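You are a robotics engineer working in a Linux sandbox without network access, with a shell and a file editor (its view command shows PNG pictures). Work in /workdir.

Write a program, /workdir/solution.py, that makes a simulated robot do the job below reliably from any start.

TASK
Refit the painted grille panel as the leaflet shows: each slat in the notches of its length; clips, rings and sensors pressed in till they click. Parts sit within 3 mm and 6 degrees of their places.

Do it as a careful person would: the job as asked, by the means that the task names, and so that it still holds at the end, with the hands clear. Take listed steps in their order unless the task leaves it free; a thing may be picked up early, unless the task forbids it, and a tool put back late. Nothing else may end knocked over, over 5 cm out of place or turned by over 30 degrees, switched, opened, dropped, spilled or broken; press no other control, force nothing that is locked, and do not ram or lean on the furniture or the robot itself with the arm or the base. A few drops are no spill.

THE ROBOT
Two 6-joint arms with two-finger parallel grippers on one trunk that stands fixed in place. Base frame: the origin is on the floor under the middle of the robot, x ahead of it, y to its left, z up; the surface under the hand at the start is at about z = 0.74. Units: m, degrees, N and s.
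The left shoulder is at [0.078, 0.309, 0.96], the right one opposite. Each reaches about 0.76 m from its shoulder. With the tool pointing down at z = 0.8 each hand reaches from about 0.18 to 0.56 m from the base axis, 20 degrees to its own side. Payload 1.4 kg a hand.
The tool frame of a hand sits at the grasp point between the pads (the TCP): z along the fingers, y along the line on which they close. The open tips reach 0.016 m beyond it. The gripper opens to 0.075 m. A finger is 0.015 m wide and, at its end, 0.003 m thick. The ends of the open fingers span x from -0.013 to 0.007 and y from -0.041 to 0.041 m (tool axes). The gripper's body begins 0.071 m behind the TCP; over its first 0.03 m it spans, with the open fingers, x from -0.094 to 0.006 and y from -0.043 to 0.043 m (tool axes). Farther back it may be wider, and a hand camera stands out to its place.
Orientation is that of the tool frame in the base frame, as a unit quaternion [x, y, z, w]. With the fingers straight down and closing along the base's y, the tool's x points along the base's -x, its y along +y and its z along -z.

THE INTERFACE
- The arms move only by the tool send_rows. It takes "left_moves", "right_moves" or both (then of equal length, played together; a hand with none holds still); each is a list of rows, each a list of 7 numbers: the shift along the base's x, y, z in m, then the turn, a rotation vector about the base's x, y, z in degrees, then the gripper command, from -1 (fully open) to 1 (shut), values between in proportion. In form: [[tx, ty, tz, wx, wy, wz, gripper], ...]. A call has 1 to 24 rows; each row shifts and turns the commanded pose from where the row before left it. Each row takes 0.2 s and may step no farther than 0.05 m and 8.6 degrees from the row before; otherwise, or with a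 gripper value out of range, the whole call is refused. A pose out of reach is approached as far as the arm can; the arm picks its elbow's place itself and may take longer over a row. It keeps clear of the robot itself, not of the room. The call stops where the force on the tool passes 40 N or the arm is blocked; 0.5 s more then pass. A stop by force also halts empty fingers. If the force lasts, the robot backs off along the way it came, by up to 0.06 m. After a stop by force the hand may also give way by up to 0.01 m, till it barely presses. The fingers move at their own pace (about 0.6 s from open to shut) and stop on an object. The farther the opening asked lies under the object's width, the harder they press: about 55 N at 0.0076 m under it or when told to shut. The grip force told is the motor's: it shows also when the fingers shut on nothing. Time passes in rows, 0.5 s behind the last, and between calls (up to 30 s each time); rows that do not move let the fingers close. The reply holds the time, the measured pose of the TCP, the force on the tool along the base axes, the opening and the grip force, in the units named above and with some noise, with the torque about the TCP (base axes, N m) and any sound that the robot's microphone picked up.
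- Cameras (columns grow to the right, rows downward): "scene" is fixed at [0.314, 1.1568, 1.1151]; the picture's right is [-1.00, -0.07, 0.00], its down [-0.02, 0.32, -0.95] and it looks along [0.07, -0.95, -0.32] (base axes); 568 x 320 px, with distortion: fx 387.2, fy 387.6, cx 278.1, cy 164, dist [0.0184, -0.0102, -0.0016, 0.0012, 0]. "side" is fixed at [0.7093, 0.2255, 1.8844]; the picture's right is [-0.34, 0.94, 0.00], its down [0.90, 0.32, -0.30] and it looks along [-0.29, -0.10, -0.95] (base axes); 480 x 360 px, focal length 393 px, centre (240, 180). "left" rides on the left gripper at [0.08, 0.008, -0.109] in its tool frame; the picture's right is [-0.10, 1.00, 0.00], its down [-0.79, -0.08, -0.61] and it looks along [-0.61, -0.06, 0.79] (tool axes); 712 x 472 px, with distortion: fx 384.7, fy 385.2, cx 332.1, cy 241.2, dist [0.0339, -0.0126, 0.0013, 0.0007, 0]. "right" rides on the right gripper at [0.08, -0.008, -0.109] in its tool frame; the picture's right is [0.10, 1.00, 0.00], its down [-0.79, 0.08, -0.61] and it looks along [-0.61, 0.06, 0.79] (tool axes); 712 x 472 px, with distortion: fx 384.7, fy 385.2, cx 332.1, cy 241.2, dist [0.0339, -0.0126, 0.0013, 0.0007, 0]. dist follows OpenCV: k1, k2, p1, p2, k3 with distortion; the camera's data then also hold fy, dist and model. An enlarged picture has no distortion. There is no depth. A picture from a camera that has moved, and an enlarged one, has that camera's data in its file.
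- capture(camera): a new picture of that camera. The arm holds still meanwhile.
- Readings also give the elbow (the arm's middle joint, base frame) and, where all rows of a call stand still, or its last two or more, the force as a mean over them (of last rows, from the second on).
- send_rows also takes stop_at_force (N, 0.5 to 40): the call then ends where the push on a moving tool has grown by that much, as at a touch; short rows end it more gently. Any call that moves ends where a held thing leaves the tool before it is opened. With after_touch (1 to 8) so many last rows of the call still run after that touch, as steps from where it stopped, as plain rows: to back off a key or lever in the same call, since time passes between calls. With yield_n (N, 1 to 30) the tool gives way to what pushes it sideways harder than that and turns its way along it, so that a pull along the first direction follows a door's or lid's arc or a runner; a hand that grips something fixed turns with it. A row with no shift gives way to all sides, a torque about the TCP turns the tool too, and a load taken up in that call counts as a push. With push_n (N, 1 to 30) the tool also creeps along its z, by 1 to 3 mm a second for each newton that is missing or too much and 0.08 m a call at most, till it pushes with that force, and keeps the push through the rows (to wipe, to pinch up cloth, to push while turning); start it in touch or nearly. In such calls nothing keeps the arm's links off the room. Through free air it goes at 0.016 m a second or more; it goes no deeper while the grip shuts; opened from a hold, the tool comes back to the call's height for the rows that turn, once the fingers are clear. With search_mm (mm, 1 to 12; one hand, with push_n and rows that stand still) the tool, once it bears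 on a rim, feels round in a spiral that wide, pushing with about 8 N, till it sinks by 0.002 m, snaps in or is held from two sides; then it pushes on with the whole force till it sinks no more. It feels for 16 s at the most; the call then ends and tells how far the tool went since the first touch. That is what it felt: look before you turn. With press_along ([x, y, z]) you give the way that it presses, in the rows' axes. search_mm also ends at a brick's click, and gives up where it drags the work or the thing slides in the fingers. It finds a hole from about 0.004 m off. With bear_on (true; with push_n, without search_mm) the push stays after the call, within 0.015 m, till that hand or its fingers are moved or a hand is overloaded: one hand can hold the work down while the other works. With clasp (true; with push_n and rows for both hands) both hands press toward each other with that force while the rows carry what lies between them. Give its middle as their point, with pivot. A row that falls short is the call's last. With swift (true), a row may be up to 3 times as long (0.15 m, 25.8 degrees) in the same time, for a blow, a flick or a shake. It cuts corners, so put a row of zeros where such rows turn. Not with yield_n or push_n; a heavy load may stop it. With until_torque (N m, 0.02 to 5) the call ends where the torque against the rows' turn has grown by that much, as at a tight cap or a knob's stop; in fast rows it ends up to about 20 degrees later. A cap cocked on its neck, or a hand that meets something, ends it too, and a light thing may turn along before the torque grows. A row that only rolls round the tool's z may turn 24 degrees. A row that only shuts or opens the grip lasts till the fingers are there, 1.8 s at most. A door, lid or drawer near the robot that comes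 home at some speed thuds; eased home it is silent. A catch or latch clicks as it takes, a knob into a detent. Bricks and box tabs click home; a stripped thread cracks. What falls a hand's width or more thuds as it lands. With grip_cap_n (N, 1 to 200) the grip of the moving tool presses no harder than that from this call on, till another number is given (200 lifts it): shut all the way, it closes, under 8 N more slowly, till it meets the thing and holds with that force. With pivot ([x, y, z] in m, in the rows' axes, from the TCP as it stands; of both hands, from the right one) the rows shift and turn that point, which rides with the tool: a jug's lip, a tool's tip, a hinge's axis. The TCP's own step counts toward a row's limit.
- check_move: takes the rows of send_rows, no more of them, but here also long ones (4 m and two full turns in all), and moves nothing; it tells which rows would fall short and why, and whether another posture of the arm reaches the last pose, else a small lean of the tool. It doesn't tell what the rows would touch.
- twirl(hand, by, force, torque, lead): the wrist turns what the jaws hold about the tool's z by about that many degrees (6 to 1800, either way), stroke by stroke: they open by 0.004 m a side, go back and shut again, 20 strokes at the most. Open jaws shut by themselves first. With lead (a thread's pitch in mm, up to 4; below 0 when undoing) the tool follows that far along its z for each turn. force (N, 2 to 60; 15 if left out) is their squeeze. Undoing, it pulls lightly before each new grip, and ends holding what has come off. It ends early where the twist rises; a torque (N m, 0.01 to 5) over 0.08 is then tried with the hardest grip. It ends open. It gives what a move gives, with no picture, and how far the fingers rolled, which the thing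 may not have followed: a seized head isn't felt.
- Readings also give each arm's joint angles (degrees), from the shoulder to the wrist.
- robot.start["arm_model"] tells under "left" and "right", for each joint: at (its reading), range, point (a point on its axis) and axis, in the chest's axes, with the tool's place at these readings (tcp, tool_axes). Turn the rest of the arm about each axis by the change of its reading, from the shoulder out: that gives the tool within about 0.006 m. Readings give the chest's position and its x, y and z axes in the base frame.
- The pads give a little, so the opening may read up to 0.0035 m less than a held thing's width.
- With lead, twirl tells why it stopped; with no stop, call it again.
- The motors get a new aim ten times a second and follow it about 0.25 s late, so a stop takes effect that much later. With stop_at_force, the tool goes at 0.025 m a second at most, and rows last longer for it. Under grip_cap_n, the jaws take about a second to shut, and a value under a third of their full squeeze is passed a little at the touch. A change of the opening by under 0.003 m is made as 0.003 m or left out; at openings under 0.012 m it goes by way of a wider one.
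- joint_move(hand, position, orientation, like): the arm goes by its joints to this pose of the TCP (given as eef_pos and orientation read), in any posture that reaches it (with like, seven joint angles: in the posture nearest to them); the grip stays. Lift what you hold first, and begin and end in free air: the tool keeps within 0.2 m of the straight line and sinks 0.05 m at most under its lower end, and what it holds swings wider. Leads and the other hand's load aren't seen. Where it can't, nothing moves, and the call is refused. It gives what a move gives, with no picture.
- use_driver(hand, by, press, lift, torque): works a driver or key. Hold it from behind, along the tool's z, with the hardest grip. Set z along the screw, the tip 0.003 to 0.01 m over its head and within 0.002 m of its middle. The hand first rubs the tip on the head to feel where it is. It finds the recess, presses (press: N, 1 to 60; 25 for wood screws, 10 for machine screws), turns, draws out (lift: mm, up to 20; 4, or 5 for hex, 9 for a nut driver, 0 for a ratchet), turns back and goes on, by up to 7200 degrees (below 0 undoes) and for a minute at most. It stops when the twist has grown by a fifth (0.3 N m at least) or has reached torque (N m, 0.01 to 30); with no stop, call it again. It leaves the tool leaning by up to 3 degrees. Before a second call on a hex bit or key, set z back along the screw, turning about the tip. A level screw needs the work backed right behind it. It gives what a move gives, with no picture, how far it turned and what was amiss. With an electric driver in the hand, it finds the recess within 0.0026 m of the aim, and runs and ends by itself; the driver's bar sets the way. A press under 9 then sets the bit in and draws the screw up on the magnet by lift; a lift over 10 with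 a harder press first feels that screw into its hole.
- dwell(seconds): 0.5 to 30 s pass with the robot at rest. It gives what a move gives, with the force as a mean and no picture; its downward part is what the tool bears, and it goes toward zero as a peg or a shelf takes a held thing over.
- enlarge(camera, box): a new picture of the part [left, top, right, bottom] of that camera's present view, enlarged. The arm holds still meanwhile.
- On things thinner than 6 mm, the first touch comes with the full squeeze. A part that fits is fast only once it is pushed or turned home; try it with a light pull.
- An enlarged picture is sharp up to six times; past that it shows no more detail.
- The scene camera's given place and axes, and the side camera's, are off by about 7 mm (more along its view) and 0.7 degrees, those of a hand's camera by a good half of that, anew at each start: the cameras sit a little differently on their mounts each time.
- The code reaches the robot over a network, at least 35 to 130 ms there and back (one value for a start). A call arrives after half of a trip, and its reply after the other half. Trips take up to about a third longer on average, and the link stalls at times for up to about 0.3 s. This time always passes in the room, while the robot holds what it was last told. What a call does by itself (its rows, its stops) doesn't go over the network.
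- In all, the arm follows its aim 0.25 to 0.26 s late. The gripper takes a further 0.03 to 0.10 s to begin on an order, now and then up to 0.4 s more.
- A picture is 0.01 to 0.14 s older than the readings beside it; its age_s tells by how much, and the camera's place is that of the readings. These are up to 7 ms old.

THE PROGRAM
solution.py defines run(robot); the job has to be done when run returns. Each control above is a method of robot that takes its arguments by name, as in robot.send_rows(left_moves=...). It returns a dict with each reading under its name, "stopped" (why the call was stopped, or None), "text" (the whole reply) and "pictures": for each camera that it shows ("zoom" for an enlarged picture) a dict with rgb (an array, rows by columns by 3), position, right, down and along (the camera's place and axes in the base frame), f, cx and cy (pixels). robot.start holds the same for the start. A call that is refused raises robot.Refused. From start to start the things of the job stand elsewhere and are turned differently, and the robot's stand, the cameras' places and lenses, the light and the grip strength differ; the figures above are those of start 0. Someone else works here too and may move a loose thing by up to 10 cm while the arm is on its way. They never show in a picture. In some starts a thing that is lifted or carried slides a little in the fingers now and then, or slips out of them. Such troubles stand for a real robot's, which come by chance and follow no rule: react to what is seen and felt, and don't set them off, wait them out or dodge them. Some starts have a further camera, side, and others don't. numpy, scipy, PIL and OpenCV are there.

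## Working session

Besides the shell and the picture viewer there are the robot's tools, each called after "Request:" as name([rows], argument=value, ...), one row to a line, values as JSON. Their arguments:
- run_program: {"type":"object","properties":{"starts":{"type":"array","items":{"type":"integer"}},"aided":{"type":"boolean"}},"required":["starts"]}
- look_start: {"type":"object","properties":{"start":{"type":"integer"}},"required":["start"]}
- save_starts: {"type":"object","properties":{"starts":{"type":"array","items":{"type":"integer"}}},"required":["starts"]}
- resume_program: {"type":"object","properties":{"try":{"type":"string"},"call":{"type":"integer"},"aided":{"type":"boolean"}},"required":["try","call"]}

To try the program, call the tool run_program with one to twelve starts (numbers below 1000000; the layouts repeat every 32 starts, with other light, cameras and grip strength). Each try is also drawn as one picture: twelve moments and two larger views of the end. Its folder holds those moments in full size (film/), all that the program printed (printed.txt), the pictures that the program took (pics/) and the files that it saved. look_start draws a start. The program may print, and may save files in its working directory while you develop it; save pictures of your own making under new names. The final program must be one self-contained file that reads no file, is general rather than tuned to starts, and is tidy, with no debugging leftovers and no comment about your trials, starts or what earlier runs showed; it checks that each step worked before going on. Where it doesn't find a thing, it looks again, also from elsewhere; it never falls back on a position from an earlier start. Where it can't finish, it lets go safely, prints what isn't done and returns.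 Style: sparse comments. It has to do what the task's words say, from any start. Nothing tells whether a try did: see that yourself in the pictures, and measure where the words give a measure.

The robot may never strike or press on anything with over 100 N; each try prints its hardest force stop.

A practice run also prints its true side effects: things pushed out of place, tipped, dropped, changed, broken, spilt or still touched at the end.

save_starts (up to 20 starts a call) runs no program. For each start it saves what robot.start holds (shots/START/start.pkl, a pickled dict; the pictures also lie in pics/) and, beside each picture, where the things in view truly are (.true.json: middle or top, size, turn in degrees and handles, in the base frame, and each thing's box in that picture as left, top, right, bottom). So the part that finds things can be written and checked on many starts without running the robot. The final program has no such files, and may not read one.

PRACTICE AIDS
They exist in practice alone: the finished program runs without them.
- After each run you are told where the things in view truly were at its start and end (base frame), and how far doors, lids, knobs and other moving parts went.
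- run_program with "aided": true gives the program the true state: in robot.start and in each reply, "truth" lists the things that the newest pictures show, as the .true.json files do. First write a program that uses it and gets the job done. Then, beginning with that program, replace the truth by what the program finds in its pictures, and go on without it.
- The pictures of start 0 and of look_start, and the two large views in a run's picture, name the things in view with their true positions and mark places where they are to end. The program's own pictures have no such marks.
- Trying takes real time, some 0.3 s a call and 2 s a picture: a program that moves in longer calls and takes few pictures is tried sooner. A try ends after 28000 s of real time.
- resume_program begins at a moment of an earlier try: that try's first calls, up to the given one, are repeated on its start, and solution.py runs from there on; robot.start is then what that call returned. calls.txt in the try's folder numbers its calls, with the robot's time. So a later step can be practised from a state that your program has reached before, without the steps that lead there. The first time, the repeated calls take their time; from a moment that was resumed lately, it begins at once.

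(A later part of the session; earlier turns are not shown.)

```bash
cd /workdir && cat src/g_bench.py src/j_job.py
```

```text
# ---------------------------------------------------------------- what is known of the bench

class Bench:
    """The arms, and all that their cameras have shown."""

    def __init__(self, robot):
        chest = frame(robot.start["chest axes"], robot.start["chest position"])
        self.robot = robot
        self.calibration = Calibration({side: Chain(robot.start["arm_model"][side], chest) for side in ("left", "right")})
        self.arms = [Arm(robot, side, self.calibration) for side in ("left", "right")]
        self.parts = []
        self.refuted = []
        self.parked = set()
        self.leaflet = None
        self.blocks = []
        self.fixed = None
        self.table = None
        self.surveyed = False
        self.greys = {arm.side: [] for arm in self.arms}

    def from_base(self, T):
        return inv(self.calibration.panel()) @ T

    def fixtures(self):
        unknown = (box_shape((570, 950), (-250, 600), (740, 900)), self.from_base(np.eye(4)))
        return [(PANEL, np.eye(4)), (STAND, self.from_base(np.eye(4))), unknown if self.leaflet is None else (LEAFLET, self.leaflet)] + self.blocks

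    def placed(self, but=None):
        return [(part.shape, part.T) for part in self.parts if part is not but]

    def relief(self, but=None):
        if not self.surveyed:
            return Relief(self.fixtures() + [(box_shape((-750, 650), (-900, 900), (-30, 50)), np.eye(4))])
        if self.fixed is None:
            self.fixed = Relief(self.fixtures())
        return Relief(self.placed(but), self.fixed)

    def outline_of(self, arm):
        points = hand_points(arm.opening if arm.load is None else arm.width, arm.mount[:3, 3])
        if arm.load is None:
            return points
        load = apply(arm.hold, arm.load.shape.points)
        return np.vstack([points, np.c_[load, np.zeros(len(load))]])

    def travel(self, arm, goal, opening=0.0):
        for other in self.arms:
            if other is not arm:
                self.park(other)
        self.parked.discard(arm.side)
        self.follow(arm, goal, opening)

    def follow(self, arm, goal, opening=0.0):
        relief = self.relief(arm.load)
        if arm.load is None:
            depth = relief.depth(arm.tool[None], self.outline_of(arm), 2)[0]
            if depth > -3 * MM:
                arm.withdraw(raised(arm.tool, depth + 12 * MM))
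            arm.opening = opening
        for _ in range(3):
            legs = route(arm, goal, self.outline_of(arm), relief)
            if legs is None:
                break
            stopped = arm.send(arm.steps(legs))
            arm.error = np.zeros(6)
            miss = gap(arm.tool, goal)
            note("travel", arm.side, (goal[:3, 3] / MM).round(), "miss", (miss[:3] / MM).round(1), (miss[3:] / DEG).round(1), stopped)
            if norm(miss[:3]) < 15 * MM and norm(miss[3:]) < 6 * DEG:
                return
            note("SHORT", stopped)
            if stopped not in (None, "out of reach"):
                arm.move(raised(arm.tool, 30 * MM))
        arm.failures.append(goal)
        raise Trouble("the hand finds no clear way")

    def park(self, arm):
        if arm.side not in self.parked:
            outward = np.sign(arm.chain.base[1])
            self.follow(arm, self.calibration.tool(arm.side, np.array([55 * outward, -5, 95, 85, 0, 0]) * DEG))
            self.parked.add(arm.side)

    def look(self, arm):
        view = arm.look()
        if arm.load is not None:
            arm.load.T = arm.tool @ arm.hold
        view.located = self.locate(arm, view)
        self.greys[arm.side] += filter(None, [view.table_grey()])
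        view.grey = np.median(self.greys[arm.side][-9:] or [view.grey])
        return view

    def locate(self, arm, view):
        """Finds the panel in a view, which tells where the hand truly is and sharpens the calibration."""
        laden, others = copy.copy(view), self.placed(arm.load)
        if arm.load is not None:
            laden.riders = view.riders + [(arm.load.shape, inv(arm.mount) @ arm.hold)]
        cov = self.calibration.doubt(arm.side, arm.q)
        doubt = np.sqrt(np.trace(cov[:3, :3])) + 0.3 * np.sqrt(np.trace(cov[3:, 3:]))
        if doubt > 12 * MM:
            share, start = sight_panel(view, span(12 * DEG if self.calibration.views else np.pi, 3 * DEG))
            note("paint", round(share, 2))
            if share < 0.12:
                return False
            start = refine([laden], PANEL, start, 4 * cov, view.eye, others, ((16, 8), (12, 6)), np.eye(4)).T
            fit = pin_down([laden], PANEL, start, 4 * cov, view.eye, others, 0.8, np.eye(4), np.diag([3 * MM] * 3 + [0.7 * DEG] * 3) ** 2)
        else:
            fit = pin_down([laden], PANEL, np.eye(4), 4 * cov, view.eye, others, 0.8, guesses=2 * cov)
            if fit.count > 30 and fit.score < 0.85:
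                cov = self.calibration.doubt(arm.side, arm.q, 0.8 * DEG)
                wider = pin_down([laden], PANEL, np.eye(4), 4 * cov, view.eye, others, guesses=cov)
                note("wider", round(fit.score, 2), fit.count, round(wider.score, 2), wider.count)
                fit = wider if wider.score > fit.score + 0.06 and wider.count > 30 else fit
        note("locate", arm.side, "doubt", round(doubt / MM, 1), "score", round(fit.score, 2), fit.count, "off", (gap(view.T, inv(fit.T) @ view.T) / UNITS).round(2))
        if fit.count < 16 or fit.score < 0.7 + 0.004 * max(50 - fit.count, 0):
            return False
        view.T = inv(fit.T) @ view.T
        self.calibration.add(arm.side, arm.q, view.T, fit.cov)
        arm.error = gap(self.calibration.tool(arm.side, arm.q), view.T @ inv(arm.mount))
        return True

    def view_of(self, targets, distance, arms=None, unlike=(), axis=(0, 0, 0), steep=False):
        """A view of some points by the arm that has the best one, from another side (of axis) than the views in unlike."""
        for attempt in range(4):
            arm, T = self.viewpoint(np.reshape(targets, (-1, 3)), distance, arms or self.arms, unlike, axis, steep)
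            try:
                self.travel(arm, T)
                return self.look(arm)
            except Trouble:
                if attempt == 3:
                    raise

    def viewpoint(self, targets, distance, arms, unlike, axis, steep):
        relief, options = self.relief(), []
        across = np.eye(3) - np.outer(axis, axis)
        for arm in arms:
            poses, cost = viewpoints(arm, targets, distance, self.outline_of(arm), relief)
            cameras = poses @ arm.mount
            cost += 30 * steep * (1 - unit(cameras[:, :3, 3] - targets.mean(0))[:, 2])
            for view in unlike:
                turned = np.linalg.norm(gap(view.T, cameras)[:, 3:], axis=1)
                parallax = np.arccos(np.clip(unit((cameras[:, :3, 3] - targets.mean(0)) @ across) @ unit((view.eye - targets.mean(0)) @ across), -1, 1))
                cost = cost + 5 * np.maximum(1 - turned / (70 * DEG), 0) + 6 * np.maximum(1 - parallax / (35 * DEG), 0)
            options.append((cost.min() + 2 * (arm.side in self.parked), arm, poses[cost.argmin()]))
        cost, arm, T = min(options, key=lambda option: option[0])
        if not np.isfinite(cost):
            raise Trouble("no camera can be brought there")
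        return arm, T

    def measure_mounts(self):
        for arm in self.arms:
            picture = self.robot.start["pictures"][arm.side]
            for _ in range(3):
                mount, score = fit_fingers([View(picture, arm.nominal_mount)], arm.width)
                note("fingers", arm.side, round(score, 2), (gap(arm.nominal_mount, mount)[:3] / MM).round(1))
                if score > 0.7:
                    self.calibration.mounts[arm.side] = mount
                    break
                arm.move(shift(0.03, 0, 0.01) @ arm.tool)
                picture = arm.picture()
            arm.grip(0)

    def find_panel(self):
        for x, y in ((0.48, 0.15), (0.48, 0.4), (0.48, -0.1), (0.33, 0.15), (0.6, 0.15)):
            view = self.view_of(self.from_base(shift(x, y, 0.76))[:3, 3], 0.38, self.arms[:1] if y > 0 else self.arms[1:])
            if view.located:
                return view
        raise Trouble("the panel can't be found")

    def sweep(self, known):
        """Tool poses for each arm which, with the known views, show the whole table within reach."""
        x, y = grid(np.arange(0.18, 0.8, 0.03), np.arange(-0.51, 0.79, 0.03)).T
        cells = self.from_base(shift(x, y, 0.75))[np.hypot(x - 0.06, np.abs(y) - 0.3) < 0.76, :3, 3]
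        relief = self.relief()
        cells = cells[Relief(self.fixtures()).height(cells) < TABLE + 10 * MM]
        wanted = np.ones(len(cells)) - sum(sharpness(view, view.T[None], cells)[0] for view in known)
        azimuth, out, z, yaw, tilt = grid(span(66 * DEG, 11 * DEG), (0.26, 0.34, 0.42, 0.48), (-0.03, 0.03, 0.08), span(108 * DEG, 27 * DEG), span(15 * DEG, 15 * DEG)).T
        options, gains = [], []
        for arm in self.arms:
            poses = self.from_base(shift(*arm.chain.base) @ spin(azimuth) @ shift(out, 0, z) @ tool_turn(yaw, tilt))
            poses = poses[strain(arm, poses) < 1]
            poses = poses[relief.depth(poses, self.outline_of(arm), 3) < -20 * MM]
            options += [(arm, T) for T in poses]
            sample = arm.view(arm.lens)
            gains += [sharpness(sample, batch @ arm.mount, cells) for batch in batches(poses, 200)]
        gains, chosen = np.vstack(gains), []
        while len(chosen) < 20:
            worth = np.minimum(gains, np.maximum(wanted, 0)) @ np.maximum(wanted, 0)
            if worth.max() < 2:
                break
            chosen.append(options[worth.argmax()])
            wanted = wanted - gains[worth.argmax()]
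        return chosen

    def calibrate(self, arm):
        near = np.sign(arm.base[1]) * (0.05 if arm.side == "left" else 0.14)
        views = []
        while sum(view.located for view in views) < 4 and len(views) < 8:
            views.append(self.view_of((0, near, 0), (0.33, 0.3, 0.24, 0.3)[len(views) % 4], [arm], views))
        return views

    def look_ahead(self, arm):
        """Views of the far side of the table, till one shows the leaflet."""
        views = []
        for aside, tilt in ((0, 15), (0.05, 25), (-0.05, 8)):
            self.travel(arm, self.from_base(shift(0.42, self.calibration.values[1] + aside, 0.93) @ tool_turn(0, tilt * DEG)))
            views.append(self.look(arm))
            self.leaflet = find_leaflet(views[-1])
            if self.leaflet is not None:
                break
        return views

    def visit(self, arm, poses):
        views = []
        while poses:
            apart = np.abs(self.calibration.angles(arm.side, np.array(poses))[0] - arm.q).max(1)
            with contextlib.suppress(Trouble):
                self.travel(arm, poses.pop(apart.argmin()))
                views.append(self.look(arm))
        return views

    def survey(self):
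        self.measure_mounts()
        self.scan([self.find_panel()] + self.calibrate(self.arms[0]) + self.look_ahead(self.arms[0]))
        sure = [part.corners[:, :2] for part in self.parts if part.score > 0.7]
        self.table = ConvexHull(np.vstack(sure + [PANEL.hull[:, :2]])).equations

    def scan(self, views, fallen=()):
        """Adds to some views till they show the whole table, and takes stock of what lies on it."""
        stations = self.sweep(views)
        for arm in self.arms:
            if sum(side == arm.side for side, *_ in self.calibration.views) < 3:
                views += self.calibrate(arm)
            views += self.visit(arm, [T for owner, T in stations if owner is arm])
        for view in views:
            if not view.located:
                view.T = self.calibration.tool(*view.source) @ self.calibration.mount(view.source[0])
        corners = self.from_base(shift(*grid((0.15, 0.8), (-0.53, 0.8), [0]).T))[:, :2, 3]
        self.blocks, self.fixed = [], None
        evidence = Evidence(views, corners.min(0), corners.max(0), TABLE, self.fixtures())
        self.blocks = evidence.blocks()
        for part in self.parts:
            part.score *= 1 if part.astray else 0.6
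        self.take_stock(find_parts(views, evidence, [family for family in FAMILIES if self.lacking(family)], self.fixtures(), fallen))
        self.surveyed = True
        keep("survey%d" % _REC.n, dict(views=[pack(v) for v in views], values=self.calibration.values, mounts=self.calibration.mounts))

    def lacking(self, family):
        return sum(len(kind.seats) for kind in family) - sum(part.kind in family and part.seat is not None for part in self.parts)

    def loose(self, family):
        return [part for part in self.parts if part.kind in family and part.seat is None]

    def take_stock(self, found):
        """Adds newly seen parts, and keeps the surest of each family. What a close look has refuted counts for less."""
        for part in found:
            alike = [other for other in self.refuted if other.kind.width == part.kind.width and abs(other.T[2, 2] - part.T[2, 2]) < 0.5]
            part.score *= 0.6 ** sum(overlap(part, other) > 0.6 for other in alike)
        seated = [part for part in self.parts if part.seat is not None]
        loose = distinct(found + self.loose(KINDS))
        self.parts = seated + [part for family in FAMILIES for part in [part for part in loose if part.kind in family][:self.lacking(family)]]
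        note("stock", [(part.kind.name[:9], round(float(part.score), 2), *(part.middle[:2] / MM).round().astype(int).tolist()) for part in self.loose(KINDS)])


# ---------------------------------------------------------------- the job

class Job(Hands):
    rechecked = False

    def open_seats(self, kind):
        taken = [part.seat for part in self.parts if part.kind is kind]
        return [k for k in range(len(kind.seats)) if k not in taken]

    def choose(self, parts):
        """The part to fit next: its cost, the part, the number of its seat, the arm and the price of each grip."""
        kind, relief = parts[0].kind, self.relief()
        G, own = grips(kind)
        seats = self.open_seats(kind)
        around = self.relief(parts[0]) if parts[0].astray else relief
        puts = np.array([[puttings(arm, kind, kind.seats[k], G, around)[0] for k in seats] for arm in self.arms])
        takes = np.array([[takings(arm, kind, part.T, G, relief)[0] + own for part in parts] for arm in self.arms])
        costs = (takes[:, :, None] + puts[:, None]).min(3)
        pairs = list(zip(*linear_sum_assignment(np.minimum(costs.min(0), DETOUR + 1))))
        i, j = min(pairs, key=lambda pair: min(costs[:, pair[0], pair[1]].min(), DETOUR + 1 + takes[:, pair[0]].min()) - 5 * parts[pair[0]].score)
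        k = costs[:, i, j].argmin()
        note("costs", costs.min(0).round(1).tolist(), i, j, k)
        return costs[k, i, j], parts[i], seats[j], self.arms[k], puts[k, j]

    def staging(self, part, seat):
        """Where to lay a part down so that it can go on to its seat: the cost, the arm, the place and the price of each grip."""
        kind, relief = part.kind, self.relief(part)
        G, own = grips(kind)
        overturned = kind.round and part.T[2, 2] < -0.5
        rest = kind.rests[-2 if overturned else 0]
        places = self.free_places(part, rest, 6 if not kind.round else 1 if rest[2, 2] > 0.99 else 12)
        if not len(places):
            return np.inf, None, None, None
        puts = [np.minimum(puttings(arm, kind, kind.seats[seat], G, relief)[0], 30 if overturned else np.inf) for arm in self.arms]
        onward = np.min([(takings(arm, kind, places, G, relief, loose=False)[0] + own + put).min(1) for arm, put in zip(self.arms, puts)], 0)
        best = np.argsort(onward)[:40]
        options = []
        for arm in self.arms:
            costs = takings(arm, kind, part.T, G, self.relief())[0] + own
            prices = np.full((len(best), len(G)), np.inf)
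            able = np.isfinite(costs)
            if able.any():
                prices[:, able] = puttings(arm, kind, places[best], G[able], relief, span(24 * overturned, 12))[0]
            totals = (prices + costs).min(1) + 1.5 * onward[best]
            k = totals.argmin()
            options.append((totals[k], arm, places[best[k]], prices[k]))
            note("staging", arm.side, len(places), round(totals[k], 1), round(onward[best[k]], 1), (places[best[k]][:2, 3] / MM).round())
        return min(options, key=lambda option: option[0])

    def secure(self, part, seat, clicked=False):
        """Makes sure that a part which was put in its seat is home."""
        part.T, part.astray = part.kind.seats[seat], True
        if not part.kind.clicks:
            self.confirm(part)
        elif not clicked and not any(self.push(part, force) for force in (27, 30, 30)):
            raise Gone(part, "doesn't click")
        part.seat = seat
        for arm in self.arms:
            arm.failures.clear()

    def rescue(self, part):
        """Moves a part that no usual grip suits to a free place, and turns it over if it needs that."""
        costs = [seizings(arm, part, self.relief())[0].min() for arm in self.arms]
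        note("RESCUE", part.kind.name, np.round(costs, 1), (part.middle / MM).round(), round(part.T[2, 2], 2))
        if np.isinf(min(costs)):
            self.refute(part, "lies where it can't be taken")
        arm, other = self.arms if costs[0] < costs[1] else self.arms[::-1]
        overturned = part.T[2, 2] < 0.5 and (part.kind is RING or not part.kind.round)
        self.take(arm, part)
        if overturned:
            self.hand_over(arm, other)
        self.put_back(other if overturned else arm)

    def fit_one(self, family):
        """Takes a part to its seat or, where no one grip will do, to a better place on the table."""
        parts = sorted(self.loose(family), key=lambda part: (not part.astray, -part.score))
        first = parts[0]
        if first.astray or family is SLATS:
            parts = [first]
        if family is SLATS and not (first.astray and self.open_seats(first.kind)):
            self.identify(first, [kind for kind in SLATS if self.open_seats(kind)])
        for seat in self.open_seats(first.kind):
            if first.kind.apart(first.T, first.kind.seats[seat]) < first.kind.entry / 2 and first.T[2, 2] > 0.5 and not self.rechecked:
                self.rechecked = True
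                return self.secure(first, seat)
        cost, part, seat, arm, prices = self.choose(parts)
        if cost > DETOUR:
            detour, other, place, tolls = self.staging(part, seat)
            if detour < cost:
                self.take(other, part, tolls)
                return self.lay_down(other, place)
        if np.isinf(cost):
            return self.rescue(part)
        self.take(arm, part, prices)
        arm.clicked = self.rechecked = False
        (self.feel_in if part.kind.round else self.lay_in)(arm, part.kind.seats[seat])
        self.let_go(arm)
        self.secure(part, seat, arm.clicked)

    def search(self, family, kind, around, unlike):
        """Looks at a place from three sides, and returns the views."""
        views = []
        for _ in range(3):
            views.append(self.view_of(np.r_[around[:2], TABLE] + grid((-0.1, 0.1), (-0.1, 0.1), [0]), 0.33, unlike=unlike + views, steep=True))
        keep("search%d" % _REC.n, dict(views=[pack(v) for v in views], lost=(kind.name, shift(*around)), truth=_REC.last.get("truth"), state=state_of(self)))
        self.take_stock(self.shown(views, family, kind, around))
        return views

    def shown(self, views, family, kind, around):
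        """The loose parts that views show round a place. What was known there before counts for less."""
        for part in self.loose(KINDS):
            part.score *= 0.8 if norm(part.middle[:2] - around[:2]) < 0.1 and (part.kind in family or not part.astray) else 1
        evidence = Evidence(views, around[:2] - 0.18, around[:2] + 0.18, TABLE, self.fixtures())
        found = find_parts(views, evidence, [other for other in FAMILIES if self.lacking(other)], self.fixtures(), family)
        solid = self.fixtures() + [(part.shape, part.T) for part in self.parts if part.kind not in family or part.seat is not None or not part.astray]
        found += find_astray(views, kind, around, [kind.seats[k] for k in self.open_seats(kind)], solid)
        note("found", [(p.kind.name[:9], p.astray, round(float(p.score), 2), p.dev, (p.middle / MM).round().tolist(), round(angle_between(p.T[:3, 2], UP) / DEG)) for p in distinct(found) if p.kind in family])
        return found

    def find_again(self, family, lost):
        """Looks round where a part was last, over the whole table, round there from elsewhere, and over the panel."""
        kind = next(kind for kind in [lost.kind] + family if self.open_seats(kind))
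        views = []
        for around in (lost.middle, None, lost.middle, np.array([0, 0.12, 0]), np.array([0, -0.12, 0])):
            if around is None:
                self.scan([], family)
            else:
                views = self.search(family, kind, around, views)
            if sum(part.score > 0.5 for part in self.loose(family)) == self.lacking(family):
                break

    def fit_family(self, family):
        lost, missing = None, False
        for _ in range(3 * self.lacking(family) + 12):
            try:
                for arm in self.arms:
                    if arm.load is not None:
                        self.put_back(arm)
                if missing or not self.loose(family):
                    self.find_again(family, lost or Part(family[0], np.eye(4)))
                    missing = False
                if not self.loose(family):
                    break
                self.fit_one(family)
            except Trouble as trouble:
                print(f"Trying again: {trouble}.")
                note("TROUBLE", trouble)
                if isinstance(trouble, Gone):
                    tell(self, trouble.part)  # dev
                    self.parts.remove(trouble.part)
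                    doubtful = trouble.part in self.refuted and trouble.part.score < 0.66
                    lost, missing = lost if lost and doubtful else trouble.part, True
            save_state(self)  # dev
            if not self.lacking(family):
                return
        raise Trouble(f"a {family[0].name if len(family) == 1 else 'slat'} can't be found or fitted")

    def leave(self):
        """Lays down whatever is held, and takes both hands clear."""
        for arm in sorted(self.arms, key=lambda arm: arm.side in self.parked):
            with contextlib.suppress(Trouble):
                if arm.load is not None:
                    self.put_back(arm)
            with contextlib.suppress(Trouble):
                self.park(arm)


def run(robot):
    job = Job(robot)
    try:
        job.survey()
        for family in FAMILIES:
            job.fit_family(family)
    except Trouble as trouble:
        print(f"Stopped: {trouble}.")
    finally:
        job.leave()
    undone = [f"{len(job.open_seats(kind))} x {kind.name}" for kind in KINDS if job.open_seats(kind)]
    print("Not fitted: " + ", ".join(undone) + "." if undone else "All parts are fitted.")
```

```bash
cd /workdir && cat src/h_grasp.py src/f_plan.py harness.py exp/job.py ed.py lg.sh
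```

```text
# ---------------------------------------------------------------- choosing how to hold a part

TIP_CORNERS = np.array([(6.3, 0, 16), (-7.3, 0, 16)]) * MM
PADS = np.array([-0.5, 0, 12]) * MM
DETOUR = 9.0
BACK_OFF = 90 * MM


def pinches(tilt):
    """Tool poses for these tilts, with the lowest part of the pads at the origin."""
    G = tool_turn(0.0, tilt)
    across = -0.5 + 5.3 * np.sin(np.clip(1.8 * tilt, -np.pi / 2, np.pi / 2))
    G[:, 0, 3] = -(G[:, 0, 0] * across + G[:, 0, 2] * 16) * MM
    G[:, 2, 3] = -apply(G, TIP_CORNERS)[..., 2].min(1)
    return G


@functools.lru_cache(None)
def grips(kind):
    """Ways to hold a part: the tool's poses in its frame, and what each costs. The steep ones suit a part that isn't upright."""
    tilts = np.r_[np.arange(-54, 61, 3), -144, -132, -90, -72, 72, 90, 108, 120, 129, 135, 141, 147, 156] if kind.round else np.arange(-36, 55, 6)
    tilt, slide = grid(tilts * DEG, kind.slides).T
    G = shift(-slide, 0, kind.floor) @ pinches(tilt)
    steep = np.abs(tilt) > 65 * DEG
    G[steep, :3, 3] = kind.girth * UP - G[steep, :3, :3] @ PADS
    return G, ((np.abs(tilt) - steep * np.pi / 2) / (40 * DEG)) ** 2 + np.abs(slide - kind.slides[0]) / (40 * MM) + 2.5 * (tilt < -25 * DEG)


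def stances(kind, T, G, leans=(0,), twists=(0,)):
    """Tool poses that hold a part at T in each way G: from all its like sides, leaning and twisted by these degrees."""
    if kind.round and np.abs(T[..., 2, 2]).min() > 0.9:
        sides, leans, twists = np.arange(36) * 10, (0,), (0,)
    else:
        sides = (0, 180)
        T = T @ spin(np.arctan2(T[..., 2, 1], T[..., 2, 0])) if kind.round else T
    side, lean, twist = grid(sides, leans, twists).T * DEG
    poses = T[..., None, None, :, :] @ spin(side) @ G[:, None]
    if lean.any() or twist.any():
        pads = shift(*np.moveaxis(apply(poses, PADS), -1, 0))
        level = pads @ spin(np.arctan2(poses[..., 1, 1], poses[..., 0, 1]))
        poses = level @ spin(twist) @ turn(1, lean) @ inv(level) @ poses
    return poses, np.abs(lean) / (5 * DEG) + np.abs(twist) / (6 * DEG)


def berth(arm, poses, opening, relief):
    """What it costs to have the hand at these poses; infinite where it can't be."""
    flat, points = poses.reshape(-1, 4, 4), hand_points(opening, arm.mount[:3, 3])
    cost = strain(arm, flat)
    for level, price in ((0, np.inf), (1, 4.0), (2, 1.0), (3, 0.2)):
        open_ = np.isfinite(cost)
        cost[open_] += np.where(relief.depth(flat[open_], points, level) > -0.8 * MM, price, 0)
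    open_ = np.isfinite(cost)
    cost[open_] += 0.3 * strain(arm, shift(0, 0, 35 * MM) @ flat[open_])
    return (cost + misgivings(arm, flat)).reshape(poses.shape[:-2])


def best_of(cost, *others):
    """The least cost along the last axis, and what goes with it."""
    k = tuple(np.indices(cost.shape[:-1])) + (cost.argmin(-1),)
    return cost[k], *(other[k] for other in others)


def takings(arm, kind, T, G, relief, loose=True):
    """For a part at T and each way G: the cost, pose and opening at which the arm takes it best."""
    ways = [(6, span(32 * loose, 8), (0,))]
    if loose and not kind.round:
        ways.append((13, span(24, 12), (-45, -30, -15, 15, 30, 45)))
    options = []
    for margin, leans, twists in ways:
        opening = min(kind.width + 2 * margin * MM, OPEN)
        poses, cost = stances(kind, T, G, leans, twists)
        tips = hand_points(opening, np.zeros(3))
        foot = apply(T, kind.shape.hull)[..., 2].min(-1)[..., None, None]
        rise = np.maximum(foot + 2.4 * MM - apply(poses, tips[tips[:, 2] > 15 * MM, :3])[..., 2].min(-1), 0)
        poses[..., 2, 3] += rise
        cost = cost + np.where(rise > 5 * MM, np.inf, rise / (2 * MM)) + berth(arm, poses, opening, relief) + (margin > 6)
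        options.append((cost, poses, np.full(cost.shape, opening)))
    return best_of(*(np.concatenate(column, T.ndim - 1) for column in zip(*options)))


def seizings(arm, part, relief):
    """Grips from above that will lift a part however it lies: their costs, poses and openings."""
    kind = part.kind
    yaws = np.arange(36) * 10 * DEG if kind.round else heading(part.T[:3, 0]) + np.array([0, np.pi])
    slides, depths = np.unique(np.r_[kind.slides, 0, -kind.slides]), np.array([7, 4, 2, 0]) * MM
    slide, yaw, tilt, lean, depth = grid(slides, yaws, span(57 * DEG, 3 * DEG), span(24 * DEG, 8 * DEG), depths).T
    middles, facing = apply(part.T, np.c_[slide, 0 * slide, 0 * slide + kind.girth]), spin(yaw) @ turn(0, lean)
    across = facing[:, :3, 1]
    extents = across @ part.corners.T - (across * middles).sum(1)[:, None]
    middles += across * (extents.min(1) + extents.max(1))[:, None] / 2
    middles[:, 2] = np.maximum(middles[:, 2] - depth, part.corners[:, 2].min() + 2.4 * MM)
    poses, widths = shift(*middles.T) @ facing @ pinches(tilt), np.ptp(extents, axis=1)
    openings = np.minimum(np.round(widths / (3 * MM) + 4) * 3 * MM, OPEN)
    cost = (tilt / (40 * DEG)) ** 2 + np.abs(lean) / (8 * DEG) + (widths - widths.min()) / (3 * MM) + (7 * MM - depth) / (2 * MM)
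    cost += np.abs(np.abs(slide) - kind.slides[0]) / (20 * MM)
    for opening in np.unique(openings):
        cost[openings == opening] += berth(arm, poses[openings == opening], opening, relief)
    return cost, poses, openings


def dipped(poses, degrees):
    return poses @ shift(*PADS) @ turn(1, -degrees * DEG) @ shift(*-PADS)


def puttings(arm, kind, T, G, relief, dips=(0,)):
    """For each way G that a part is held: the cost and pose at which the arm puts it at T best, dipped by such degrees."""
    poses, cost = stances(kind, T, G, span(6, 2))
    poses = np.concatenate([dipped(poses, dip) for dip in dips], -3)
    cost = np.concatenate([4 * cost + abs(dip) for dip in dips])
    room = berth(arm, poses, kind.width + 4 * MM, relief)
    if kind.slant:
        room = np.maximum(room, berth(arm, raised(dipped(poses, kind.slant), 4 * MM), kind.width, relief))
    return best_of(cost + room, poses)


def pushings(arm, part, relief):
    """The cost and pose at which the arm's fingertips bear best on a part's top, and their opening."""
    opening = 45 * MM if part.kind is RING else 0.0
    tilt = np.arange(-15, 36, 5) * DEG
    G = tool_turn(0.0, tilt)
    G[:, 0, 3] = -(G[:, 0, 0] * (-0.5 + np.clip(tilt / (2 * DEG), -5, 5)) + G[:, 0, 2] * 16) * MM
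    G[:, 2, 3] = part.shape.hull[:, 2].max() - apply(G, TIP_CORNERS)[..., 2].min(1)
    poses = stances(part.kind, part.T, G)[0]
    cost = berth(arm, poses, opening, relief) + (tilt[:, None] / (15 * DEG)) ** 2
    return *best_of(cost.ravel(), poses.reshape(-1, 4, 4)), opening


def squared(kind, hold):
    """A part's pose in the tool frame once the pads have centred it and turned it square to them."""
    if kind.round:
        R = turn_onto(hold[:3, 2], hold[:3, 2] * (1, 0, 1))
    else:
        face = hold[:3, 1 + np.abs(hold[1, 1:3]).argmax()]
        R = turn_onto(face, face * (0, 1, 0))
    hold = shift(*PADS) @ pose(R) @ shift(*-PADS) @ hold
    hold = hold @ spin(np.arctan2(-hold[1, 0], hold[1, 1]) if kind.round else np.pi * (hold[0, 0] > 0))
    return shift(0, -apply(hold, kind.shape.middle)[1], 0) @ hold


def meeting(giver, taker, relief):
    """Where one hand passes its part to the other: the giver's pose, and the taker's grip in the part's frame."""
    kind, width = giver.load.kind, giver.load.kind.width + 24 * MM
    G, own = grips(kind)
    sides = np.arange(0, 360, 30 if kind.round else 180) * DEG
    plain = np.abs(np.arctan2(-G[:, 2, 0], -G[:, 2, 2]) - 9 * DEG) < 34 * DEG
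    G, own = (spin(sides)[:, None] @ G[plain]).reshape(-1, 4, 4), np.tile(own[plain], len(sides))
    giving, taking = hand_points(giver.width + 14 * MM, giver.mount[:3, 3]), hand_points(width, taker.mount[:3, 3])
    apart = np.array([(cdist(apply(giver.hold @ grip, taking[:, :3]), giving[:, :3]) - 12 * MM * (taking[:, 3:] + giving[:, 3])).min() for grip in G])
    own = own + np.maximum(50 * MM - apart, 0) / (5 * MM)
    best = [k for k in np.argsort(own)[:30] if apart[k] > 15 * MM]
    x, y, z, yaw, tilt, lean = grid((0.33, 0.42), span(0.14, 0.07), (0.89, 0.96), np.arange(18) * 20 * DEG, span(90 * DEG, 15 * DEG), span(75 * DEG, 15 * DEG)).T
    poses = inv(giver.calibration.panel()) @ shift(x, y, z) @ tool_turn(yaw, tilt, lean)
    poses = poses[strain(giver, poses) < 1]
    poses = poses[strain(giver, poses @ shift(0, 0, -BACK_OFF / 2)) < 1]
    poses = poses[relief.depth(poses, giving, 3) < -30 * MM]
    options = [(np.inf, None, None)]
    for k in best:
        others = poses @ giver.hold @ G[k]
        cost = own[k] + strain(giver, poses) + strain(taker, others) + strain(taker, others @ shift(0, 0, -BACK_OFF))
        elbows = [arm.chain.joints(arm.calibration.angles(arm.side, T)[0]) for arm, T in ((giver, poses), (taker, others))]
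        room = (elbows[0] - elbows[1])[..., 1].min(1) if giver.side == "left" else (elbows[1] - elbows[0])[..., 1].min(1)
        cost += np.where(room < 0.14, np.inf, np.maximum(0.26 - room, 0) / 0.03) + misgivings(giver, poses)
        cost[np.isfinite(cost)] += np.where(relief.depth(others[np.isfinite(cost)], taking, 3) > -30 * MM, np.inf, 0)
        options.append((cost.min(), poses[cost.argmin()], G[k]))
    return min(options, key=lambda option: option[0])


# ---------------------------------------------------------------- keeping clear of things

class Relief:
    """How high everything stands over the table, in whole mm on a 1 mm grid, widened by each of MARGINS."""

    LOW, CELLS, MARGINS = np.array([-0.75, -0.9]), (1400, 1800), (0, 2, 5, 12)

    def __init__(self, placed, under=None):
        heights = np.zeros(self.CELLS, np.uint8) if under is None else under.maps[0].copy()
        for shape, T in placed:
            for corners, planes in zip(shape.corners, Scene([(shape, T)]).planes):
                cells = (apply(T, corners)[:, :2] - self.LOW) / MM
                low, high = np.clip([cells.min(0), cells.max(0) + 1], 0, self.CELLS).astype(int)
                x, y = (self.LOW[k] + (np.arange(low[k], high[k]) + 0.5) * MM for k in (0, 1))
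                top, bottom = np.full((len(x), len(y)), 9.0), np.full((len(x), len(y)), -9.0)
                for a, b, c, d in np.unique(planes, axis=0):
                    level = -(a * x[:, None] + b * y + d) / (c if abs(c) > 1e-6 else 1e-6)
                    top, bottom = (np.minimum(top, level), bottom) if c > -1e-6 else (top, np.maximum(bottom, level))
                patch = heights[low[0]:high[0], low[1]:high[1]]
                patch[:] = np.maximum(patch, np.clip((top - TABLE) / MM + 0.5, 0, 255) * (top > bottom))
        self.maps = np.array([cv2.dilate(heights, cv2.getStructuringElement(cv2.MORPH_ELLIPSE, (2 * m + 1,) * 2)) for m in self.MARGINS])

    def height(self, points, level=0):
        cell = np.clip((points[..., :2] - self.LOW) / MM, 0, np.array(self.CELLS) - 1).astype(np.int32)
        return self.maps[level, cell[..., 0], cell[..., 1]] * MM + TABLE

    def depth(self, poses, points, level, floor=TABLE):
        """How far points riding on each pose lie under the relief; those marked for it keep 5 mm more away."""
        wide = points[:, 3].astype(int)
        levels, result = np.maximum(level, 2 * wide), []
        for batch in batches(poses, 500):
            placed = apply(batch.astype(np.float32), points[:, :3])
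            result.append((np.maximum(self.height(placed, levels), floor) + 5 * MM * wide - placed[..., 2]).max(1))
        return np.concatenate(result + [[]])


def tool_turn(yaw, tilt=0.0, lean=0.0):
    """yaw: where the camera faces. tilt: the fingers point ahead, the camera dips. lean: they point aside."""
    return spin(yaw) @ turn(1, -tilt) @ turn(0, lean) @ turn(1, np.pi)


def strain(arm, poses):
    """What poses cost for being near the arm's limits; infinite beyond them."""
    q, short = arm.calibration.angles(arm.side, poses)
    slack = arm.chain.slack(q)
    return np.where((short > 0) | (slack < 3 * DEG), np.inf, 2 * np.maximum(1 - slack / (18 * DEG), 0) ** 2)


def misgivings(arm, poses):
    """What poses cost for being like those at which the arm has failed."""
    near = [(np.linalg.norm(poses[:, :3, 3] - T[:3, 3], axis=1) < 50 * MM) & ((poses[:, :3, :3] * T[:3, :3]).sum((1, 2)) > 1 + 2 * np.cos(20 * DEG))
            for T in arm.failures]
    return 3.0 * sum(near)


def route(arm, goal, points, relief, above=14 * MM):
    """Legs of poses that take the hand and its load to goal over everything in between, or None."""
    start = arm.tool
    ends = arm.calibration.angles(arm.side, np.array([start, goal]))[0]
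    middle = ends.mean(0)
    tucked = np.r_[middle[0], 10 * DEG, 95 * DEG, 75 * DEG, 0, middle[5]]
    low, high = (arm.chain.limits + (5 * DEG, -5 * DEG)).T
    low[2] = 12 * DEG
    s = np.linspace(0, 1, 41)
    found = []
    for pull in (0, 0.4, 0.8):
        q = ends[0] + s[:, None] * (ends[1] - ends[0]) + pull * np.sin(np.pi * s)[:, None] * (tucked - middle)
        poses = arm.calibration.tool(arm.side, q)
        poses[:, 2, 3] = np.interp(s, (0, 1), (start[2, 3], goal[2, 3]))
        lowest = poses[:, 2, 3].copy()
        for _ in range(3):
            poses[:, 2, 3] = heights = arch(poses[:, 2, 3] + np.maximum(relief.depth(poses, points, 3, TALLEST) + above, 0))
            q = arm.calibration.angles(arm.side, poses)[0]
            within = np.clip(q, low, high)
            poses = arm.calibration.tool(arm.side, within)
            within[:, 1] -= (heights - poses[:, 2, 3]) / np.maximum(arm.reach(poses), 0.2)
            poses = arm.calibration.tool(arm.side, within)
        if relief.depth(poses, points, 2).max() < -above / 2:
            found.append(((poses[:, 2, 3] - lowest).max() + 0.1 * pull + 0.5 * np.maximum(low - q, q - high).max().clip(0), poses))
    if not found:
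        return None
    poses = min(found, key=lambda item: item[0])[1]
    rises, sinks = norm(gap(start, poses[0])[:3]) > 3 * MM, norm(gap(goal, poses[-1])[:3]) > 3 * MM
    return [poses[:1]] * rises + [poses[1:] if sinks else [*poses[1:-1], goal]] + [[goal]] * sinks


def arch(heights):
    """The lowest curve over these heights that has no dip."""
    return np.minimum(np.maximum.accumulate(heights), np.maximum.accumulate(heights[::-1])[::-1])


def viewpoints(arm, targets, distance, points, relief):
    """Tool poses whose camera shows the targets just ahead of the fingertips, and what each costs."""
    target = targets.mean(0)
    radial = heading(target - arm.base)
    yaw, tilt, farther = grid(radial + span(110 * DEG, 22 * DEG), np.arange(-30, 41, 10) * DEG, (0.75, 1)).T
    poses = tool_turn(yaw, tilt)
    rays = poses[:, :3, :3] @ arm.mount[:3, :3] @ unit((0, -0.27, 1))
    poses[:, :3, 3] = target - rays * (distance * farther)[:, None] - poses[:, :3, :3] @ arm.mount[:3, 3]
    cost = strain(arm, poses) + 2 * misgivings(arm, poses) + 12 * (1 + rays[:, 2]) + 4 * (1 - farther)
    cost += 0.3 * np.abs(arm.calibration.angles(arm.side, poses)[0] - arm.q).max(1)
    cost += 20 * (sharpness(arm.view(arm.lens), poses @ arm.mount, targets) == 0).mean(1)
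    cost[relief.depth(poses, points, 3) > -12 * MM] = np.inf
    return poses, cost


# ---------------------------------------------------------------- dev harness
import pickle as _pickle, time as _time, traceback as _tb, os as _os
_LOG = None
_REC = None


def note(*a):
    if _LOG is not None:
        with np.printoptions(suppress=True, linewidth=200):
            __import__("builtins").print("[%d %.0fs]" % (_REC.n, _REC.t), *a, file=_LOG, flush=True)


def keep(name, thing):
    if _LOG is not None:
        _pickle.dump(thing, open(name + ".pkl", "wb"))


class Recorder:
    def __init__(self, robot, n=0, first=None):
        self.robot, self.start, self.Refused, self.n, self.t = robot, first or robot.start, robot.Refused, n, 0
        self.file = open("calls.pkl", "wb")
        self.truth = {}
        self.last = robot.start
        _pickle.dump(("start", {}, self.start), self.file)

    def __getattr__(self, name):
        def call(**k):
            r = getattr(self.robot, name)(**k)
            self.n += 1
            self.t = r.get("time", self.t)
            self.last = r
            s = dict(r)
            s["pictures"] = {c: {a: b for a, b in p.items() if a != "rgb"} for c, p in r.get("pictures", {}).items()}
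            _pickle.dump((name, k, s), self.file)
            self.file.flush()
            return r
        return call


def begin(robot, n=0, first=None):
    global _LOG, _REC
    _LOG = open("log.txt", "w")
    _REC = Recorder(robot, n, first)
    return _REC


UNITS = np.array([MM] * 3 + [DEG] * 3)


def attitude(T):
    return round(np.degrees(np.arcsin(np.clip(-T[2, 0], -1, 1)))), round(np.degrees(np.arcsin(T[2, 1]))), round(heading(-T[:3, 0]) / DEG)


def pack(view):
    return dict(rgb=view.rgb, f=view.f[0], fy=view.f[1], cx=view.centre[0] + .5, cy=view.centre[1] + .5, dist=view.dist, T=view.T, rider=view.riders[0][1],
                width=2 * np.abs(view.riders[0][0].corners[0][:, 1]).min(), grey=view.grey, located=view.located)


def unpack(p):
    view = View(p, p["T"], [(hand_shape(p.get("width", 0.0)), p["rider"])], p.get("grey", 150.0))
    view.located = p.get("located", False)
    return view


def state_of(b):
    return dict(cal={k: getattr(b.calibration, k) for k in ("mounts", "views", "values", "spread")},
                parts=[(p.kind.name, p.T, p.score, p.seat, p.astray) for p in b.parts], parked=b.parked, leaflet=b.leaflet, greys=b.greys,
                blocks=[shape.corners[0] / MM for shape, _ in b.blocks], n=_REC.n, extra={k: getattr(b, k) for k in ("table",) if hasattr(b, k)},
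                arms=[dict(opening=a.opening, error=a.error, hold=a.hold, origin=a.origin, read=a.read, width=a.width, load=None if a.load is None else b.parts.index(a.load)) for a in b.arms])


def save_state(b):
    keep("state%d" % _REC.n, state_of(b))


def restore(b, state):
    for k, v in state["cal"].items():
        setattr(b.calibration, k, v)
    kinds = {k.name: k for k in KINDS}
    for name, T, score, seat, *more in state["parts"]:
        b.parts.append(Part(kinds[name], T, score, *more))
        b.parts[-1].seat = seat
    for corners in state["blocks"]:
        s = Shape()
        s.solid(corners)
        b.blocks.append((s.done(), np.eye(4)))
    b.parked, b.leaflet, b.greys, b.surveyed = state["parked"], state["leaflet"], state["greys"], True
    b.__dict__.update(state["extra"])
    if state["n"] < 130 and not any(p.seat is not None for p in b.parts):
        b.table = ConvexHull(np.vstack([p.corners[:, :2] for p in b.parts if p.score > 0.7] + [PANEL.hull[:, :2]])).equations
    for a, d in zip(b.arms, state["arms"]):
        a.opening, a.error, a.hold, a.load = d["opening"], d["error"], d["hold"], None if d["load"] is None else b.parts[d["load"]]
        if "read" in d:
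            a.origin, a.read, a.width = d["origin"], d["read"], d["width"]
            a.q = a.chain.angles(a.read)[0]
    return b


def first_of(folder):
    return _pickle.load(open(folder + "/calls.pkl", "rb"))[2]


def offline(folder, state):
    from types import SimpleNamespace
    if not isinstance(state, dict):
        state = _pickle.load(open(f"{folder}/state{state}.pkl", "rb"))
    b = Job(SimpleNamespace(start=first_of(folder), Refused=KeyError))
    return restore(b, state)


def load_state(cls, robot, folder, n):
    state = _pickle.load(open(f"{folder}/state{n}.pkl", "rb"))
    first = first_of(folder)
    robot = begin(robot, state["n"], first)
    b = cls(robot)
    restore(b, state)
    b.arms[0].take(robot.dwell(seconds=0.5))
    b.arms[1].take(robot.last)
    return b


def tell(b, part):
    truth = _REC.last.get("truth")
    if truth:
        things = truth["things"] if isinstance(truth, dict) else truth
        here = apply(b.calibration.panel(), part.middle)
        same = [t for t in things if t["name"] == part.kind.name]
        if same:
            t = min(same, key=lambda t: norm(np.array(t["centre"]) - here))
            axis = (b.calibration.panel() @ part.T)[:3]
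            note("    truth-est", ((np.array(t["centre"]) - here) / MM).round(1), "z", t["centre"][2], "tilt", t["tilt"], "est", round(angle_between(axis[:, 2], UP) / DEG, 1),
                 "yaw", "" if part.kind.round else round(wrap(t["yaw"] - heading(axis[:, 0]) / DEG + 90 * (part.kind is TRIM), 180), 1))
START = int(_os.getcwd().split("start")[-1]) if "start" in _os.getcwd() else 0


class Dropper(Job):
    """Dev only: lets parts fall on their way, to practise finding them again."""
    rng = np.random.default_rng(START)
    drops = {}

    def present(self, arm, place, posed, dip=0):
        part = arm.load
        family = part.kind.width
        far = norm(part.T[:3, 3] - place[:3, 3]) > 0.06
        if far and self.drops.get(family, 0) < 1 and self.rng.random() < 1.2 / self.lacking([f for f in FAMILIES if part.kind in f][0]) and any(place is s for s in part.kind.seats):
            self.drops[family] = self.drops.get(family, 0) + 1
            cost, poses = puttings(arm, part.kind, raised(place, 2.5 * MM), inv(arm.hold)[None], self.relief(part), span(dip, 3))
            steps = arm.steps(route(arm, posed(poses[0] @ arm.hold) @ inv(arm.hold), self.outline_of(arm), self.relief(part)))
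            k = int(self.rng.uniform(0.25, 1.0) * len(steps))
            rows = [[*map(float, s[:3]), *map(float, s[3:] / DEG), 1.0 if i < k - 1 else 1 - 2 * min(part.kind.width + 0.008, OPEN) / OPEN] for i, s in enumerate(steps[:k + 1])]
            for batch in batches(rows, 24):
                arm.take(self.robot.send_rows(**{arm.side + "_moves": batch}))
            part.T, arm.load, arm.error = arm.tool @ arm.hold, None, np.zeros(6)
            arm.grip(part.kind.width + 0.008)
            note("DROPPED", part.kind.name, k, len(steps), (part.middle / MM).round())
            raise Gone(part, "was dropped on purpose")
        return super().present(arm, place, posed, dip)


def run(robot):
    import resource
    robot = begin(robot)
    job = (Dropper if START >= 3200 else Job)(robot)
    try:
        job.survey()
        save_state(job)
        for family in FAMILIES:
            try:
                job.fit_family(family)
            except Trouble as trouble:
                note("FAILED", trouble)
                print("FAILED", trouble)
                job.leave()
    except Exception:
        note(_tb.format_exc())
        print("EXC")
    job.leave()
    note("cpu", _time.process_time(), "rss", resource.getrusage(resource.RUSAGE_SELF).ru_maxrss // 1024)
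def sub(f,a,b,n=1):
    f='/workdir/'+(f if '.' in f else 'src/'+f+'.py')
    s=open(f).read(); assert a in s,(f,a); open(f,'w').write(s.replace(a,b) if n==0 else s.replace(a,b,n))
def func(f,name,new):
    """Replace a function or method by name."""
    import re
    f='/workdir/'+(f if '.' in f else 'src/'+f+'.py')
    s=open(f).read(); m=re.search(r'^( *)def '+name+r'\(',s,re.M); assert m,(f,name)
    ind=len(m[1]); e=re.search(r'\n+(?= {0,%d}[^ \n])'%ind,s[m.end():])
    end=m.end()+e.start() if e else len(s.rstrip('\n'))
    open(f,'w').write(s[:m.start()]+new.strip('\n')+s[end:])
#!/bin/bash
# lg.sh run from to [pattern to drop]
awk -v a=$2 -v b=$3 '{ if (match($0,/^\[[0-9]+/)) n=substr($0,2,RLENGTH-1)+0; if (n>=a && n<=b) print }' runs/$1/log.txt | grep -v -E "${4:-travel|locate|paint}" | sed -E 's/np.float64//g; s/array//g; s/ +/ /g; s/\[ /[/g; s/ \]/]/g; s/\. /.0 /g' | cut -c1-${W:-200}
```

```bash
cd /workdir && ls runs | tail -12; grep -n -E "stopped|TROUBLE|SHORT" runs/018*71*/log.txt | cut -c1-200 | head -30; grep -E "ENTERED" runs/018*71*/log.txt | cut -c1-200
```

```text
015_start12
015_start34
015_start35
015_start39
016_start3207
017_start3207
018_start13
018_start14
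018_start15
018_start42
018_start44
018_start71
125:[112 169s] TROUBLE a longest slat won't go in
127:[117 178s] TROUBLE a longest slat was put back
438:[415 668s] TROUBLE a push clip won't go in
439:[417 676s] stopped stopped in row 9 (right hand): the force on the tool passed its limit at 56 N (the readings are from after the stop); the commanded pose is now the measured one
440:[417 676s] travel right [  35. -259.   17.] miss [ 34.5 -40.4 -17.6] [-15.6  28.2   0.8] stopped in row 9 (right hand): the force on the tool passed its limit at 56 N (the readings are from after 
441:[417 676s] SHORT stopped in row 9 (right hand): the force on the tool passed its limit at 56 N (the readings are from after the stop); the commanded pose is now the measured one
443:[423 685s] TROUBLE a push clip was put back
[71 120s] ENTERED longest slat [10.6 -1.6  1. ] [ -1.8 -13.    1.7  -3.    0.4  -0.5] [-3.4 -4.4  1.2]
[81 132s] ENTERED longest slat [10.1 -1.1  1.8] [ -1.5 -12.5   2.6  -3.1   0.3  -0.5] [-3.6 -3.5  1.6]
[89 142s] ENTERED longest slat [9.8 1.5 1.1] [ -0.2 -12.2   1.8  -3.1   0.3   0.2] [-3.3 -3.1  0.4]
[99 154s] ENTERED longest slat [12.3 -3.1  2.8] [ -1.2 -14.5   3.9  -3.5  -0.   -0.2] [-4.3 -3.5  0.8]
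[109 166s] ENTERED longest slat [11.6  0.4  3.9] [  0.2 -13.7   5.1  -3.6  -0.1  -0.1] [-4.  -4.6  0.7]
[140 227s] ENTERED long slat [12.3 -1.4 -2.7] [ -1.3 -14.6  -2.1  -3.4  -0.2   0.3] [-4.  -5.6  3.1]
[150 239s] ENTERED long slat [10.8 -1.9 -0.3] [ -1.6 -13.2   0.1  -3.3   0.    0.5] [-4.  -4.8  1.4]
[159 251s] ENTERED long slat [10.5  2.3  0.7] [  0.3 -13.    0.9  -3.   -0.2   0.1] [-5.1 -4.3  0.3]
[167 262s] ENTERED long slat [ 0.2 -4.   3.3] [-1.8 -3.8  1.9 -0.8  0.1  0.1] [-4.1 -0.4  0.2]
[194 314s] ENTERED shortest slat [0.3 1.  1.5] [ 1.1 -3.7  0.6 -1.1 -0.1  0.2] [-2.6 -2.8  0.9]
[221 366s] ENTERED longest slat [ 0.9 -2.5  3.7] [-2.3 -4.3  2.8 -1.2  0.1  0.2] [-4.4 -1.5 -0.2]
[248 421s] ENTERED short slat [-2.2  1.5  2.5] [ 1.  -1.5  1.2 -0.8 -0.6 -0.3] [-3.2 -1.1  0.5]
[276 476s] ENTERED side trim [3.7 0.5 2. ] [-0.7  1.   0.6  0.1 -0.2  0.4] [-2.2  0.5  1. ]
[303 535s] ENTERED side trim [ 0.5 -0.6  2.9] [-3.5 -0.2  1.3 -0.1  0.2  0.1] [-3.  -2.   2.9]
```

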